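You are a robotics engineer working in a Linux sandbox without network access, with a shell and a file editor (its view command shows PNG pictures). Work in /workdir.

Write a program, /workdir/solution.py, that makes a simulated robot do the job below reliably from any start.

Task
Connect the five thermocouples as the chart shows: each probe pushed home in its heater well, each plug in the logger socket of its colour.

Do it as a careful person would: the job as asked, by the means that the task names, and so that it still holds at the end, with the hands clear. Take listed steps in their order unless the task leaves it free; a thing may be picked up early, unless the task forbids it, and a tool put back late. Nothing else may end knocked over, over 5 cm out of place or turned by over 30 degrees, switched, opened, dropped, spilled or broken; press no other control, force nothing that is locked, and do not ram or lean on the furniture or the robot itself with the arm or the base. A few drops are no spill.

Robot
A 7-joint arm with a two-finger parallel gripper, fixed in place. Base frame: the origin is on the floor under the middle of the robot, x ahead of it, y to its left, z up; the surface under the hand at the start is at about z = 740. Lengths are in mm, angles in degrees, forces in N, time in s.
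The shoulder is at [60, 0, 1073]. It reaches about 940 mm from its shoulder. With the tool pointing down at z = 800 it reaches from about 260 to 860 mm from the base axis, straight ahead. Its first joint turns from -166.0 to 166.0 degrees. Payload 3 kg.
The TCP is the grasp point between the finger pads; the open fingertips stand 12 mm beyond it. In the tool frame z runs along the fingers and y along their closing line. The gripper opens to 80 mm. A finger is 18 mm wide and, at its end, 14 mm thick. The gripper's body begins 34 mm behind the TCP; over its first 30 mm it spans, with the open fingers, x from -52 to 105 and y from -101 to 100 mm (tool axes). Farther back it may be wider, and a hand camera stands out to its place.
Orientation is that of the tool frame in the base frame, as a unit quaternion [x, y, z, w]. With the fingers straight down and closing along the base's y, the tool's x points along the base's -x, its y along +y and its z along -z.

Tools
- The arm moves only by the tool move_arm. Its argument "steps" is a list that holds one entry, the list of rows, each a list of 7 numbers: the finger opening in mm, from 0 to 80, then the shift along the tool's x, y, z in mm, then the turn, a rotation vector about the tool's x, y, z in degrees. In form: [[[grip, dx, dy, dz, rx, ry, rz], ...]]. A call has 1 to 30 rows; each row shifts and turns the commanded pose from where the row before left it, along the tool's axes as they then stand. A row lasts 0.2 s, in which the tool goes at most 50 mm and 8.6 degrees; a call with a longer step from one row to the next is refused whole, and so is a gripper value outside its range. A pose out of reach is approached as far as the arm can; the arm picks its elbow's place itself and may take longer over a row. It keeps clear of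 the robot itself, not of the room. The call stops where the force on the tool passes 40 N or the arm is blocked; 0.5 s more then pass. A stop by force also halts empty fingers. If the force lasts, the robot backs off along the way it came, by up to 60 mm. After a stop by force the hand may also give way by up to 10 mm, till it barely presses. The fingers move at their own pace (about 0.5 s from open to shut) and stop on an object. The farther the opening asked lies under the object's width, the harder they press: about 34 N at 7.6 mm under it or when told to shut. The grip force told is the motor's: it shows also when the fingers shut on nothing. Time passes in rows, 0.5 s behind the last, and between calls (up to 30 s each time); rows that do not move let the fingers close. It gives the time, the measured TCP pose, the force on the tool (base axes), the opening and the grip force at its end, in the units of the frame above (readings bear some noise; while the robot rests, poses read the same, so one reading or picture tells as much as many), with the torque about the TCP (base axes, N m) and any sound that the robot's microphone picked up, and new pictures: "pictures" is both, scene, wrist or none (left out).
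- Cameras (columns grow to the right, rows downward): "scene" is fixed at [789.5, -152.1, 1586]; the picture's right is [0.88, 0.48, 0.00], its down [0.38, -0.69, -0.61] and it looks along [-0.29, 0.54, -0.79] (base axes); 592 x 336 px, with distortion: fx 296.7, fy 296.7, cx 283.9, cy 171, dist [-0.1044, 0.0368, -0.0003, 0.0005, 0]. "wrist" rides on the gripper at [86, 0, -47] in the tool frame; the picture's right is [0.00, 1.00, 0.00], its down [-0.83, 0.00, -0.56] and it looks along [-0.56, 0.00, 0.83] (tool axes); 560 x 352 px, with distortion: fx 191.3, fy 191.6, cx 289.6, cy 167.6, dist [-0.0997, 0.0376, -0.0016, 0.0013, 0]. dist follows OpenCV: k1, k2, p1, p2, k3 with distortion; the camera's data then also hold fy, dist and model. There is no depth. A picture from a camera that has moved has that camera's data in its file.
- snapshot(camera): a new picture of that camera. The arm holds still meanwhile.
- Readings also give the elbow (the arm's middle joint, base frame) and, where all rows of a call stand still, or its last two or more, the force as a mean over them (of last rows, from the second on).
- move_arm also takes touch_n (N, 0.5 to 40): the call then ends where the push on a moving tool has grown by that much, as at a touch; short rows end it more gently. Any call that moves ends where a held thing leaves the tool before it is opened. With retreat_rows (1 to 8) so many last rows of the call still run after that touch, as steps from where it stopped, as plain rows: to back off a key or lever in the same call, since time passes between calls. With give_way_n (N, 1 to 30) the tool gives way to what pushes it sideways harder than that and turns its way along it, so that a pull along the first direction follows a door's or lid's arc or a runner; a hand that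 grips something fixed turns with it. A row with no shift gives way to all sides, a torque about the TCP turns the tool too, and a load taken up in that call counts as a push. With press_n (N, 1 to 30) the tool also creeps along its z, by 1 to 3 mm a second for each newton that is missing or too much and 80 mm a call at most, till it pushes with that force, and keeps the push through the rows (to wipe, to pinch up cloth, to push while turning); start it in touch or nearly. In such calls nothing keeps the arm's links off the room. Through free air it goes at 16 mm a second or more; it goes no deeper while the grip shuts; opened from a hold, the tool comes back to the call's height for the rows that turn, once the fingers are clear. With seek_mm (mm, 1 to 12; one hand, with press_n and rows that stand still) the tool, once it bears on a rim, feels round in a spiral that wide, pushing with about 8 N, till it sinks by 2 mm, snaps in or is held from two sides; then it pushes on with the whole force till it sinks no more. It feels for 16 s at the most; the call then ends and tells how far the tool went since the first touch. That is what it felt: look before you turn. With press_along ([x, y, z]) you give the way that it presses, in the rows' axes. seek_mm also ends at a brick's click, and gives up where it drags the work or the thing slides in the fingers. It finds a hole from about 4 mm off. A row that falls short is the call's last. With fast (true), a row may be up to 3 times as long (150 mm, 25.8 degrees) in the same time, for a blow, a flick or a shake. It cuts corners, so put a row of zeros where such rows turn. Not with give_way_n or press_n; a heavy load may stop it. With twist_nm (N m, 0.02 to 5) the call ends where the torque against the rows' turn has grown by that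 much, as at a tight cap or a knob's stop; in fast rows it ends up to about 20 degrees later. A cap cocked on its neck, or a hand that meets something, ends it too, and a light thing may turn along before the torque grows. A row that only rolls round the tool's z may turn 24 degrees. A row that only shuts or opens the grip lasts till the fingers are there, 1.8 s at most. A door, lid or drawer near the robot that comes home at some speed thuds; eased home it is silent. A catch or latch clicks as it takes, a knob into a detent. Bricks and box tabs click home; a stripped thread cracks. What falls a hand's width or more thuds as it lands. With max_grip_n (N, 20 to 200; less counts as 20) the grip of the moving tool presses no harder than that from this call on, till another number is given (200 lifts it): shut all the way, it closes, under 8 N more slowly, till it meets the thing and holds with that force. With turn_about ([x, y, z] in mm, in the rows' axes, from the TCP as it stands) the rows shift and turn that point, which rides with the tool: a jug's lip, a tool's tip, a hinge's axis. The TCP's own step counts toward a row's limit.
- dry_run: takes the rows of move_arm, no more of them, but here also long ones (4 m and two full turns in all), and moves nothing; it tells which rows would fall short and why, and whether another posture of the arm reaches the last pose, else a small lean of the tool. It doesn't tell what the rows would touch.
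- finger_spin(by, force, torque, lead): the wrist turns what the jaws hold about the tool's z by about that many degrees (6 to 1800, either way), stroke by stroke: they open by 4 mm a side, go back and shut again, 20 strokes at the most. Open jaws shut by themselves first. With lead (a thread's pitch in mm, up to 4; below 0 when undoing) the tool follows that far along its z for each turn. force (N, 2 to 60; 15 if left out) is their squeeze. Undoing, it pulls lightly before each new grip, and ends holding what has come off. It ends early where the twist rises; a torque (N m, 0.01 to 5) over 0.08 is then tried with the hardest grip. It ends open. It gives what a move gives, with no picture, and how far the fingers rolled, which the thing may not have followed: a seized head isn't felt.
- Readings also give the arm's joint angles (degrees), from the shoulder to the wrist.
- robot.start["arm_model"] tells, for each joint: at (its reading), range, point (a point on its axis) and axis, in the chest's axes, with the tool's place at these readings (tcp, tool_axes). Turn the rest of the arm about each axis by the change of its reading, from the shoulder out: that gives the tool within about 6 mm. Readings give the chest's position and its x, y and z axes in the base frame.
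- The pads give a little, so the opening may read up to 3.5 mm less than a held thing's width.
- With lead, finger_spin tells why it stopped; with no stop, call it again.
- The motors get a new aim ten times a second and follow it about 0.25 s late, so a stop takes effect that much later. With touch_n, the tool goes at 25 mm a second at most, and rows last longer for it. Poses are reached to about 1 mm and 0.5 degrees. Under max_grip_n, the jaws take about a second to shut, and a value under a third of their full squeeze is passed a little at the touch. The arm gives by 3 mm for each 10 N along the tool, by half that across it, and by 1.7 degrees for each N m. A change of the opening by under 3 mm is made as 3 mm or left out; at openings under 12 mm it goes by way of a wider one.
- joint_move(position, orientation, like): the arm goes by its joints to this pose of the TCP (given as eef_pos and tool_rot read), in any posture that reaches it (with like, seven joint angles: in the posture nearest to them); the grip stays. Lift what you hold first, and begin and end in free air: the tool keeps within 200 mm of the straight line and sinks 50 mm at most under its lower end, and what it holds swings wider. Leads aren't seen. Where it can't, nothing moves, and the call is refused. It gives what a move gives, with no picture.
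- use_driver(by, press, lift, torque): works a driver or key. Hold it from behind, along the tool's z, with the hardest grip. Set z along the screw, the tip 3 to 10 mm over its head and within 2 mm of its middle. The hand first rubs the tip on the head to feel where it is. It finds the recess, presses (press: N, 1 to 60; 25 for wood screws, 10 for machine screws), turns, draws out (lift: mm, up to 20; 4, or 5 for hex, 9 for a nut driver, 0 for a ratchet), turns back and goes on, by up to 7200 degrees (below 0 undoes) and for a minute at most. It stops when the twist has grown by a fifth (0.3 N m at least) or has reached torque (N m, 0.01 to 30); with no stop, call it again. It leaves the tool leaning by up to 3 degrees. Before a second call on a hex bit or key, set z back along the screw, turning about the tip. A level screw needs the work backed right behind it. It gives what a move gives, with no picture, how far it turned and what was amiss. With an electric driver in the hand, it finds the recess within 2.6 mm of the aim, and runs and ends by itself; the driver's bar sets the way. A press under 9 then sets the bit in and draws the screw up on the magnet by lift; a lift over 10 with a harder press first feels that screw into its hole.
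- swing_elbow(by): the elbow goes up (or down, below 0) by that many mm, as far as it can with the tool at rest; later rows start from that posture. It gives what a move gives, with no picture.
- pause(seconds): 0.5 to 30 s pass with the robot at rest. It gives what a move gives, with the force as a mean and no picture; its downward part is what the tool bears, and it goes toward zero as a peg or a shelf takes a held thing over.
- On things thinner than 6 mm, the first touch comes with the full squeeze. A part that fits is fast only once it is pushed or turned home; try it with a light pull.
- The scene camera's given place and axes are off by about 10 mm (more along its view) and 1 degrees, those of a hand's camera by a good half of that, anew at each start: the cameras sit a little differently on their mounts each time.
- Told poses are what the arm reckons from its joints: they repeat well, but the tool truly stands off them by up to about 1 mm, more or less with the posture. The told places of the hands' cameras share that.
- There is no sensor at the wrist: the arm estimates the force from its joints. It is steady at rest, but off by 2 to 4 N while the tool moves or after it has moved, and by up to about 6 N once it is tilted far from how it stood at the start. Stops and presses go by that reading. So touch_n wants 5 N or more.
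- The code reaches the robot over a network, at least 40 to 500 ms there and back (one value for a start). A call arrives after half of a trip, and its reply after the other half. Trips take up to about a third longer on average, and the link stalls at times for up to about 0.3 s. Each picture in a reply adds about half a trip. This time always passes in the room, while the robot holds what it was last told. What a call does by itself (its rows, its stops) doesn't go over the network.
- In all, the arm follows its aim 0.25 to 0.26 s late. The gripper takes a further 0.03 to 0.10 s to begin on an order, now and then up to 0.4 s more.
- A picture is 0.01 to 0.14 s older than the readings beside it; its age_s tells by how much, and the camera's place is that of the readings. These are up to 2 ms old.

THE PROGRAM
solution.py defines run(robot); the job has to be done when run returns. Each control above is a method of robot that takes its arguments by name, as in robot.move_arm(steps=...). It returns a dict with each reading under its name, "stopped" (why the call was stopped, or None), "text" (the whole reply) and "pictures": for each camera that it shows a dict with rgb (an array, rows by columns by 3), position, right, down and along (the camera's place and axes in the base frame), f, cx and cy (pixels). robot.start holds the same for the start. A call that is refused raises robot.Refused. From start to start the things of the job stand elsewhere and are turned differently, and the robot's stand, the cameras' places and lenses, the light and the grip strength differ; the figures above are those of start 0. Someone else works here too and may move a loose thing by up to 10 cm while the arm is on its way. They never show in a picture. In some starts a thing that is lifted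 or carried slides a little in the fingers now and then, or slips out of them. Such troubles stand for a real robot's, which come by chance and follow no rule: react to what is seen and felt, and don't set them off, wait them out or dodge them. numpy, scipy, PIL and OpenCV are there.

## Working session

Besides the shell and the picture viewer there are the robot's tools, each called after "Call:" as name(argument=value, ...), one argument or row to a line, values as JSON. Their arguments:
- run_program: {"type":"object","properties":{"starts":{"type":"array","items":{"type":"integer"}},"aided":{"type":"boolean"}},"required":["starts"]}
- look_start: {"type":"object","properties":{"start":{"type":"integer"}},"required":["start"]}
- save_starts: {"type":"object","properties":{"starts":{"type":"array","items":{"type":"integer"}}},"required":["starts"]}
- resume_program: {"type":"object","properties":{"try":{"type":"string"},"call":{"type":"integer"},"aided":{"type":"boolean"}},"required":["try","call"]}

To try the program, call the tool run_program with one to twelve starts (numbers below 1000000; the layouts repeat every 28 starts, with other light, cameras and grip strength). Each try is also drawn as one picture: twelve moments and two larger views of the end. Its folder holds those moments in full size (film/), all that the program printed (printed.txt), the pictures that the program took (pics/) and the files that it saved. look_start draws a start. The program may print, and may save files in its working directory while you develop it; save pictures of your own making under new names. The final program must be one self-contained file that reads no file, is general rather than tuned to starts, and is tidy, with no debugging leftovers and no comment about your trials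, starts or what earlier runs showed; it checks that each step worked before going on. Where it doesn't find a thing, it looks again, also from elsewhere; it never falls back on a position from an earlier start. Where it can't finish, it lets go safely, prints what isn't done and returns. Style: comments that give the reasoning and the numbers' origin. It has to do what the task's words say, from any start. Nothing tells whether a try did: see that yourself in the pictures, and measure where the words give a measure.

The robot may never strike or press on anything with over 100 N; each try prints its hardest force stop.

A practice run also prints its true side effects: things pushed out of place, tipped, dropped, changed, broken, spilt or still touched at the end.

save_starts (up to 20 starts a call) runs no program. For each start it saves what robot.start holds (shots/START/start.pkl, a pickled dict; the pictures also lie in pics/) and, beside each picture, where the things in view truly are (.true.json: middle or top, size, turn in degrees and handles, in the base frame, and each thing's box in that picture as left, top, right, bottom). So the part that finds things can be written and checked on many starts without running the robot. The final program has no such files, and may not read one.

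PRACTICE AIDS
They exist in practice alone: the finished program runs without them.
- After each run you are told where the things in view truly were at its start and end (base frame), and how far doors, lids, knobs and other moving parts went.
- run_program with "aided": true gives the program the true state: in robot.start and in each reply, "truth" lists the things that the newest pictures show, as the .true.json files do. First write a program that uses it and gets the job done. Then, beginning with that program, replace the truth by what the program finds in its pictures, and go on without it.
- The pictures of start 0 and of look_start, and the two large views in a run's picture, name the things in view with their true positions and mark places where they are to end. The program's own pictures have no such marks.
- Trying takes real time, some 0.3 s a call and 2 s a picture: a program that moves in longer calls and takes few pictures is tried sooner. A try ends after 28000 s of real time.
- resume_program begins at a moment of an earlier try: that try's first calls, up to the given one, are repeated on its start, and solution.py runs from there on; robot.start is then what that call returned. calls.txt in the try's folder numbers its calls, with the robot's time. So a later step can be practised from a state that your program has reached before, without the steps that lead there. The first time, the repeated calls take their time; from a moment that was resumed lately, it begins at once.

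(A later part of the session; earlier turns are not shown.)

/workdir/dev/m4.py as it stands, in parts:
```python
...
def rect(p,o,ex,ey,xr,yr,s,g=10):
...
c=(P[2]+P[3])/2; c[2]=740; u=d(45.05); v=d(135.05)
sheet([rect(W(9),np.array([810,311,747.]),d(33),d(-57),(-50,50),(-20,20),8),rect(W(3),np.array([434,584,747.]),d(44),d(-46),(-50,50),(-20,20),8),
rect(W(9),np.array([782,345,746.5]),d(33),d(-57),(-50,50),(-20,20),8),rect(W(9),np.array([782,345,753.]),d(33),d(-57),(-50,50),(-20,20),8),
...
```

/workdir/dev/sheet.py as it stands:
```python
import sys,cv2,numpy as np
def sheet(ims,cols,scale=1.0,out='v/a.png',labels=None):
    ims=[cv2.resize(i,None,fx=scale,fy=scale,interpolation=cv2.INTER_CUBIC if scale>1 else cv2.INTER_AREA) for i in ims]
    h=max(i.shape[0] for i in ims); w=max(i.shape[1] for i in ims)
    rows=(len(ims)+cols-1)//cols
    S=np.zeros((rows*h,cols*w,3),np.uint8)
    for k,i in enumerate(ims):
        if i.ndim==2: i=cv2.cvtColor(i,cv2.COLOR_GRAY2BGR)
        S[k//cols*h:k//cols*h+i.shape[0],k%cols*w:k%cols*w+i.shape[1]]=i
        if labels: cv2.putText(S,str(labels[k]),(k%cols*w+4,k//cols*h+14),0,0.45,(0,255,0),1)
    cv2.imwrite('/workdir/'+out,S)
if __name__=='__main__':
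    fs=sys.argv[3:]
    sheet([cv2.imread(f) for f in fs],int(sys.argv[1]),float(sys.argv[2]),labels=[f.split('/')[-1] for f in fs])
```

Call:
run_program(
  starts=[2],
  aided=true,
)

```text
start 2: the program ran to its end; ended at 50 s after 22 calls; force stops 0; side effects: none; picture: runs/007_start2/film.png
truly, at the start (base frame, mm): yellow thermocouple lead middle [776.0, 121.0, 742.0]; thermocouple plug middle [821.0, 250.0, 746.0], turned -29.0 degrees; thermocouple probe middle [862.0, 233.0, 747.0], turned -29.0 degrees; black thermocouple lead middle [350.0, 470.0, 742.0]; thermocouple plug middle [462.0, 549.0, 746.0], turned -46.0 degrees; thermocouple probe middle [434.0, 584.0, 747.0], turned -46.0 degrees; blue thermocouple lead middle [139.0, 640.0, 742.0]; thermocouple plug middle [271.0, 675.0, 746.0], turned -66.0 degrees; thermocouple probe middle [258.0, 717.0, 747.0], turned -66.0 degrees; purple thermocouple lead middle [681.0, 254.0, 742.0]; thermocouple plug middle [782.0, 345.0, 746.0], turned -57.0 degrees; thermocouple probe middle [810.0, 311.0, 747.0], turned -57.0 degrees; orange thermocouple lead middle [286.0, 629.0, 742.0]; thermocouple plug middle [420.0, 649.0, 746.0], turned -75.0 degrees; thermocouple probe middle [414.0, 693.0, 747.0], turned -75.0 degrees
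truly, at the end (base frame, mm): yellow thermocouple lead middle [776.0, 121.0, 742.0]; thermocouple plug middle [821.0, 250.0, 746.0], turned -29.0 degrees; thermocouple probe middle [862.0, 233.0, 747.0], turned -29.0 degrees; black thermocouple lead middle [350.0, 470.0, 742.0]; thermocouple plug middle [462.0, 549.0, 746.0], turned -46.0 degrees; thermocouple probe middle [434.0, 584.0, 747.0], turned -46.0 degrees; blue thermocouple lead middle [139.0, 640.0, 742.0]; thermocouple plug middle [271.0, 675.0, 746.0], turned -66.0 degrees; thermocouple probe middle [258.0, 717.0, 747.0], turned -66.0 degrees; purple thermocouple lead middle [681.0, 254.0, 742.0]; thermocouple plug middle [782.0, 345.0, 746.0], turned -57.0 degrees; thermocouple probe middle [810.0, 311.0, 747.0], turned -57.0 degrees; orange thermocouple lead middle [550.0, 508.0, 819.0]; thermocouple plug middle [445.0, 628.0, 749.0], turned 39.0 degrees; thermocouple probe middle [638.0, 469.0, 837.0], turned 135.0 degrees; wiring chart middle [810.0, 681.0, 873.0], turned -46.0 degrees
 t 21.0 real 9.0 None
go [500.6 416.2 930.1] err [ 0.5 -0.7 -0.4] 0.34 F [1.1, 0.5, -3.5] w 12.7 31.0 q [20.0, 21.4, 24.6, 114.0, -12.3, 47.0, -83.5] t 23.6 real 5.2 None
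go [570.4 401.  930. ] err [-0.2  0.   0.3] 0.23 F [0.6, -0.5, -3.0] w 12.7 30.9 q [29.9, 26.6, 9.2, 103.5, -5.2, 50.6, -3.6] t 26.8 real 6.9 None
go [632.2 462.9 919.4] err [0.8 0.3 0.4] 0.33 F [-2.0, -0.4, -2.5] w 12.7 30.9 q [27.4, 35.6, 11.4, 110.8, -5.1, -7.7, -5.6] t 29.0 real 4.2 None
go [632.2 462.9 894.4] err [ 0.1  0.2 -0.5] 0.2 F [0.7, -2.3, -3.0] w 12.7 31.2 q [28.3, 38.6, 10.5, 110.1, -5.1, -10.0, -5.7] t 30.7 real 3.5 None
go [632.2 462.9 894.4] err [-0.3 -0.1  0. ] 0.66 F [-0.8, -0.8, -2.9] w 12.7 30.2 q [28.5, 38.3, 10.3, 110.0, -5.0, -8.9, -5.7] t 31.7 real 2.1 None
go [632.2 462.9 861.4] err [-0.1 -0.2 11.3] 0.46 F [-0.8, -0.7, -4.8] w 12.7 30.9 q [29.5, 41.1, 9.2, 109.2, -4.8, -11.2, -5.6] t 35.3 real 6.9 stopped in row 13: the force on the tool changed by as much as was asked; the commanded pose now lies on the row's line, as far along as the tool got
tip at [ -0.27568745  -0.54895447 -16.74122471]
still clock: 37.8 | eef_pos: [632.7, 463.3, 866.5] | wrist_force: [-1.9, -5.9, 9.8] | mean force: [-1.67, -5.15, 6.63] | wrist_torque: [0.39, -0.01, -0.01] | gripper_width: 12.7 | grasp_force: 31.7
tip at [  1.08149374   0.65527616 -22.8049167 ]
still clock: 40.3 | eef_pos: [632.7, 462.8, 852.2] | wrist_force: [-5.5, -7.1, 18.2] | mean force: [-3.28, -6.07, 12.06] | wrist_torque: [0.33, -0.1, -0.11] | gripper_width: 12.7 | grasp_force: 30.8 | heard: snap
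tip at [  1.39070812   0.41066779 -37.04381259]
still clock: 42.7 | eef_pos: [632.6, 462.9, 851.2] | wrist_force: [-7.5, -8.8, 27.6] | mean force: [-7.27, -8.67, 27.05] | wrist_torque: [0.4, -0.17, -0.12] | gripper_width: 12.7 | grasp_force: 31.1
tip at [  1.94947331   1.33207619 -37.87174555]
go [632.6 462.9 855.2] err [ 0.  0. -4.] 0.28 F [-5.7, -7.4, 21.1] w 12.7 30.8 q [29.7, 44.7, 8.9, 108.1, -5.0, -15.6, -5.9] t 43.8 real 1.3 None
still clock: 45.7 | eef_pos: [633.7, 462.8, 850.4] | wrist_force: [-1.3, -0.5, -1.0] | mean force: [-1.07, -1.06, -1.26] | wrist_torque: [0.08, -0.04, -0.24] | gripper_width: 23.7 | grasp_force: 0.0
go [609.1 438.5 886.5] err [ -1.2   0.5 -14.1] 1.39 F [0.1, -2.6, -2.2] w 23.7 0.0 q [27.9, 37.5, 10.0, 117.0, -5.5, -15.8, -5.5] t 47.9 real 1.6 None
go [542.2 372.7 960. ] err [ 0.1 -0.3  0.9] 0.17 F [1.2, -1.0, -1.7] w 23.7 0.1 q [27.5, 17.7, 10.9, 112.3, -4.4, 50.4, -4.3] t 50.1 real 1.5 None
```

```bash
cd /workdir; sed -n 4,10p runs/007_start2/printed.txt | cut -c1-220; ls runs/007_start2/pics/*wrist.png | xargs -n1 basename | tr '\n' ' '; python3 dev/sheet.py 4 0.8 $(ls runs/007_start2/pics/0{08,09,10,12,15,16,21,22,23}*.png)
```

```text
go [397.6 688.6 815.8] err [ 0.6 -0.4 -0.4] 0.16 F [2.5, -2.2, -1.2] w 34.3 0.1 q [64.3, 52.1, 5.0, 84.4, -80.8, 40.0, -63.8] t 9.8 real 1.9 None
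go [397.6 688.6 765.8] err [-0.9  0.2  0.4] 0.19 F [2.8, -3.1, -2.5] w 34.3 0.0 q [65.2, 58.3, 3.8, 80.3, -82.8, 39.1, -60.6] t 11.6 real 0.9 None
go [397.6 688.6 755.8] err [ 0.4 -0.  -0.1] 0.26 F [0.9, -1.3, -3.2] w 34.3 0.1 q [65.3, 59.7, 3.6, 79.2, -83.1, 38.9, -60.1] t 13.1 real 1.1 None
still clock: 14.7 | eef_pos: [398.0, 688.6, 755.5] | wrist_force: [1.4, -2.0, -3.0] | mean force: [1.31, -1.81, -2.99] | wrist_torque: [0.05, -0.17, -0.11] | gripper_width: 12.7 | grasp_force: 30.8
tip [34.65260085  0.         51.02745991] [ 0.67042647 -0.00195484  0.7419734 ]
go [397.6 688.6 855.8] err [ 0.6 -0.3  0. ] 0.28 F [-0.2, -2.3, -3.6] w 12.7 31.1 q [63.5, 47.3, 6.0, 86.9, -78.3, 40.9, -67.1] t 16.8 real 4.3 None
go [499.7 415.  930. ] err [0.9 1.2 0.1] 0.49 F [-0.2, 0.6, -3.8] w 12.7 31.0 q [11.3, 23.3, 33.8, 113.7, -16.8, 47.8, -139.9] t 21.0 real 9.0 None
000_wrist.png 005_wrist.png 008_wrist.png 009_wrist.png 010_wrist.png 012_wrist.png 015_wrist.png 016_wrist.png 017_wrist.png 018_wrist.png 019_wrist.png 022_wrist.png 023_wrist.png 024_wrist.png ls: cannot access 'runs/007_start2/pics/021*.png': No such file or directory
```

View /workdir/v/a.png

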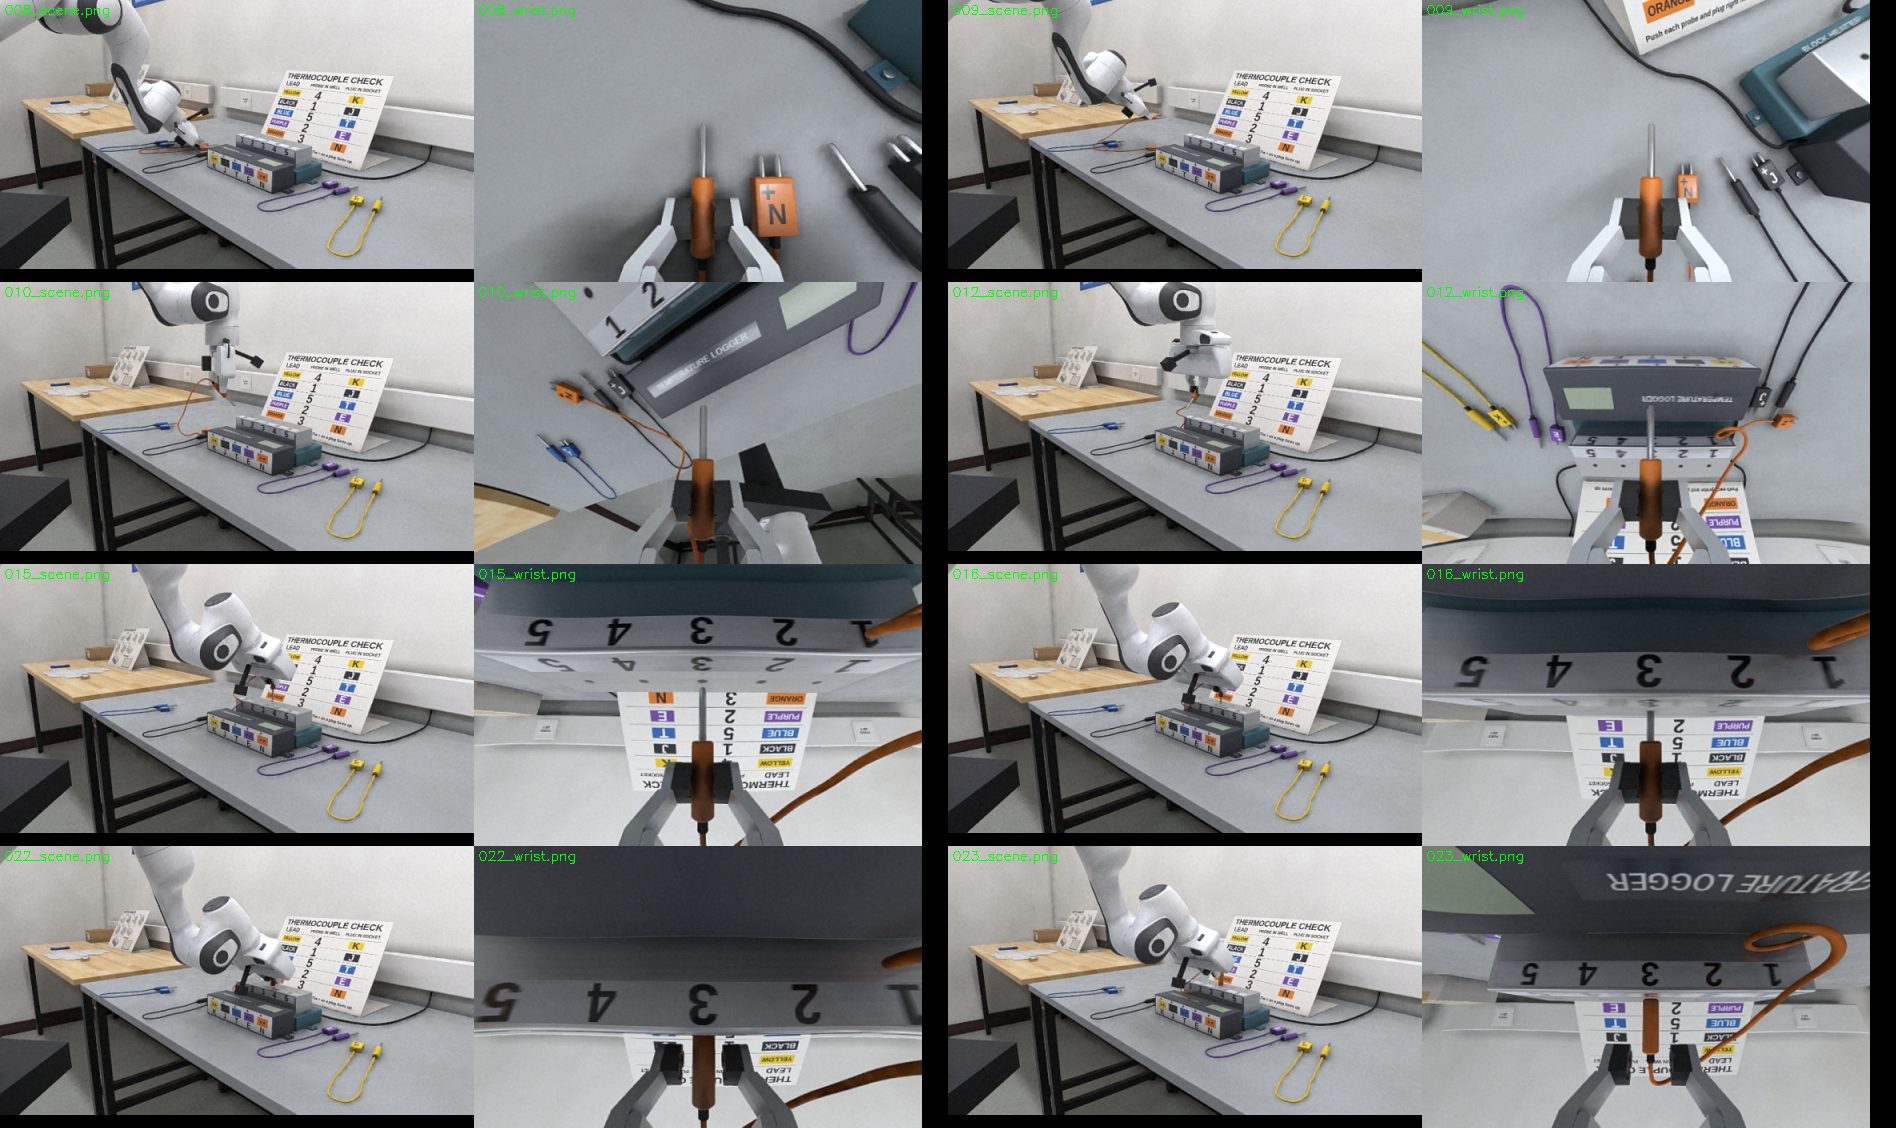

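```bash
cd /workdir; python3 dev/sheet.py 5 0.62 $(for i in $(seq 1 25); do echo shots/$i/pics/000_wrist.png; done); cat > dev/m5.py <<'EOF'
import sys,json; sys.path.insert(0,'dev')
from lib0 import *
out={}
for cam in ('wrist','scene'):
  for i in range(28):
    d=pickle.load(open(f'shots/{i}/start.pkl','rb')); p=d['pictures'][cam]; im=p['rgb'].astype(float)
    T=json.load(open(f'shots/{i}/pics/000_{cam}.true.json'))['things']
    for t in T:
        if 'lead' in t['name']: col=t['name'].split()[0]; continue
        if 'plug' not in t['name'] and 'probe' not in t['name']: continue
        l,tp,r,b=t['box']; 
        if (r-l)*(b-tp)<200: continue
        big=im[max(tp-8,0):b+8,max(l-8,0):r+8].reshape(-1,3); tab=np.median(big,0)
        px=np.log((im[tp:b+1,l:r+1].reshape(-1,3)+4)/(tab+4)); ch=px-px.mean(1,keepdims=True)
        k=np.argsort(px.mean(1))[:25] if col=='black' else np.argsort(-np.linalg.norm(ch,axis=1))[:25]
        m=np.median(px[k],0); a=(m[0]-m[1])/2**.5; bb=(m[0]+m[1]-2*m[2])/6**.5
        out.setdefault((cam,col),[]).append([np.degrees(np.arctan2(bb,a)),np.hypot(a,bb),m.mean(),*tab])
for k,v in sorted(out.items()):
    v=np.array(v); print(k,len(v),'hue',np.percentile(v[:,0],[0,10,50,90,100]).round(),'sat',np.percentile(v[:,1],[0,10,50,90,100]).round(2),'lum',np.percentile(v[:,2],[0,50,100]).round(2),'tab',v[:,4].min(),v[:,4].max())
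EOF
python3 dev/m5.py
```

```text
Traceback (most recent call last):
  File "/workdir/dev/m5.py", line 11, in <module>
    l,tp,r,b=t['box'];
             ~^^^^^^^
KeyError: 'box'
```

View /workdir/v/a.png

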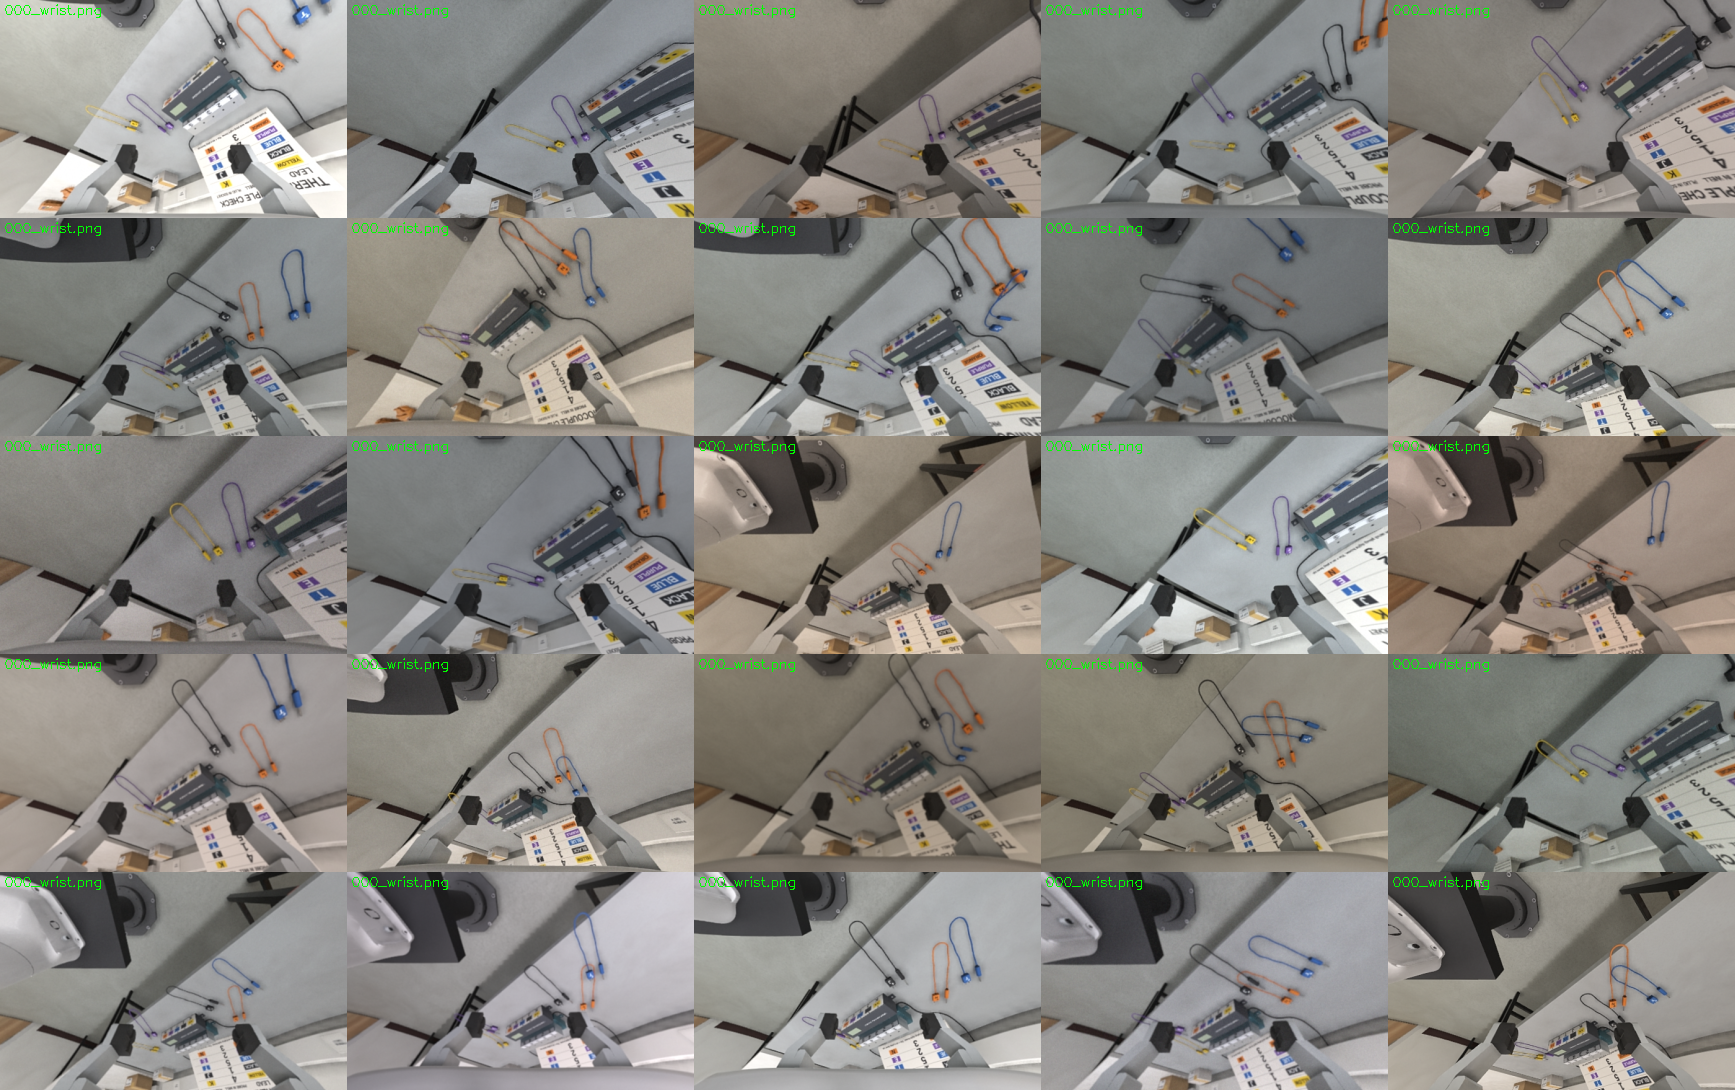

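```bash
cd /workdir; sed -i "s/        l,tp,r,b=t\['box'\]; /        if 'box' not in t: continue\n        l,tp,r,b=t['box']/" dev/m5.py; python3 dev/m5.py; grep -l chart shots/*/pics/*.true.json | head -3; python3 - <<'EOF'
import json,glob
for f in sorted(glob.glob('/workdir/shots/*/pics/*.true.json'))[:60]:
    for t in json.load(open(f))['things']:
        if 'thermocouple' not in t['name']: print(f[15:],t)
import pickle
L=pickle.load(open('/workdir/runs/007_start2/log.pkl','rb'))
for l in L[-1:]:
    for t in l['truth'][-4:]: print(t)
EOF
```

```text
('scene', 'black') 36 hue [-150. -137.  -71.   57.   70.] sat [0.01 0.02 0.04 0.11 0.25] lum [-2.07 -1.44 -1.14] tab 79.0 161.0
('scene', 'blue') 18 hue [-122. -122. -120. -118. -116.] sat [0.51 0.6  0.64 0.71 0.83] lum [-1.21 -0.74 -0.4 ] tab 100.0 158.0
('scene', 'orange') 19 hue [60. 62. 66. 69. 71.] sat [0.68 0.81 0.93 1.13 1.44] lum [-1.19 -0.64 -0.24] tab 108.0 169.0
('scene', 'purple') 42 hue [-63. -59. -57. -52.  82.] sat [0.34 0.36 0.41 0.47 0.59] lum [-1.03 -0.54 -0.18] tab 65.0 160.0
('scene', 'yellow') 43 hue [82. 82. 84. 85. 86.] sat [0.7  0.95 1.21 2.04 2.37] lum [-1.5  -0.66 -0.11] tab 84.0 176.0
('wrist', 'black') 49 hue [nan nan nan nan nan] sat [nan nan nan nan nan] lum [nan nan nan] tab nan nan
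('wrist', 'blue') 42 hue [nan nan nan nan nan] sat [nan nan nan nan nan] lum [nan nan nan] tab nan nan
('wrist', 'orange') 40 hue [nan nan nan nan nan] sat [nan nan nan nan nan] lum [nan nan nan] tab nan nan
('wrist', 'purple') 29 hue [-68. -63. -59. -55. -43.] sat [0.25 0.33 0.39 0.43 0.47] lum [-0.93 -0.58 -0.2 ] tab 72.0 181.0
('wrist', 'yellow') 21 hue [79. 81. 83. 84. 85.] sat [0.64 0.78 0.98 1.23 1.61] lum [-1.14 -0.41 -0.18] tab 109.0 192.0
{'name': 'orange thermocouple lead', 'centre': [550.0, 508.0, 819.0], 'corners': [[639.0, 472.0, 896.0], [461.0, 608.0, 753.0], [461.0, 608.0, 753.0], [546.0, 450.0, 808.0]], 'top_z': 899.0}
{'name': 'thermocouple plug', 'centre': [445.0, 628.0, 749.0], 'size': [25.0, 13.0, 57.0], 'yaw': 39.0, 'tilt': 81, 'foot_top_z': [738.0, 759.0]}
{'name': 'thermocouple probe', 'centre': [638.0, 469.0, 837.0], 'size': [14.0, 14.0, 89.0], 'yaw': 135.0, 'tilt': 1, 'foot_top_z': [792.0, 881.0]}
{'name': 'wiring chart', 'centre': [810.0, 681.0, 873.0], 'size': [420.0, 193.0, 265.0], 'yaw': -46.0, 'tilt': 0, 'foot_top_z': [740.0, 1005.0]}
numpy/_core/fromnumeric.py:3860: RuntimeWarning: Mean of empty slice.
  return _methods._mean(a, axis=axis, dtype=dtype,
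numpy/_core/_methods.py:136: RuntimeWarning: invalid value encountered in divide
  ret = um.true_divide(
```

```bash
cd /workdir; cat > dev/m6.py <<'EOF'
src=open('dev/m4.py').read(); exec(src[:src.index('sheet([rect')])
from scipy.optimize import least_squares
cu=d(44); cv_=d(134)
ims=[]
for k,tl in ((4,25),(0,25)):
    f=np.array([810,681,740.])-96.5*cu; up=np.sin(np.radians(tl))*cu+np.cos(np.radians(tl))*Z
    ims.append(rect(V(k),f,-cv_,-up,(-220,220),(-320,20),2,20))
sheet(ims,2)
EOF
python3 dev/m6.py
```

```text
(no output)
```

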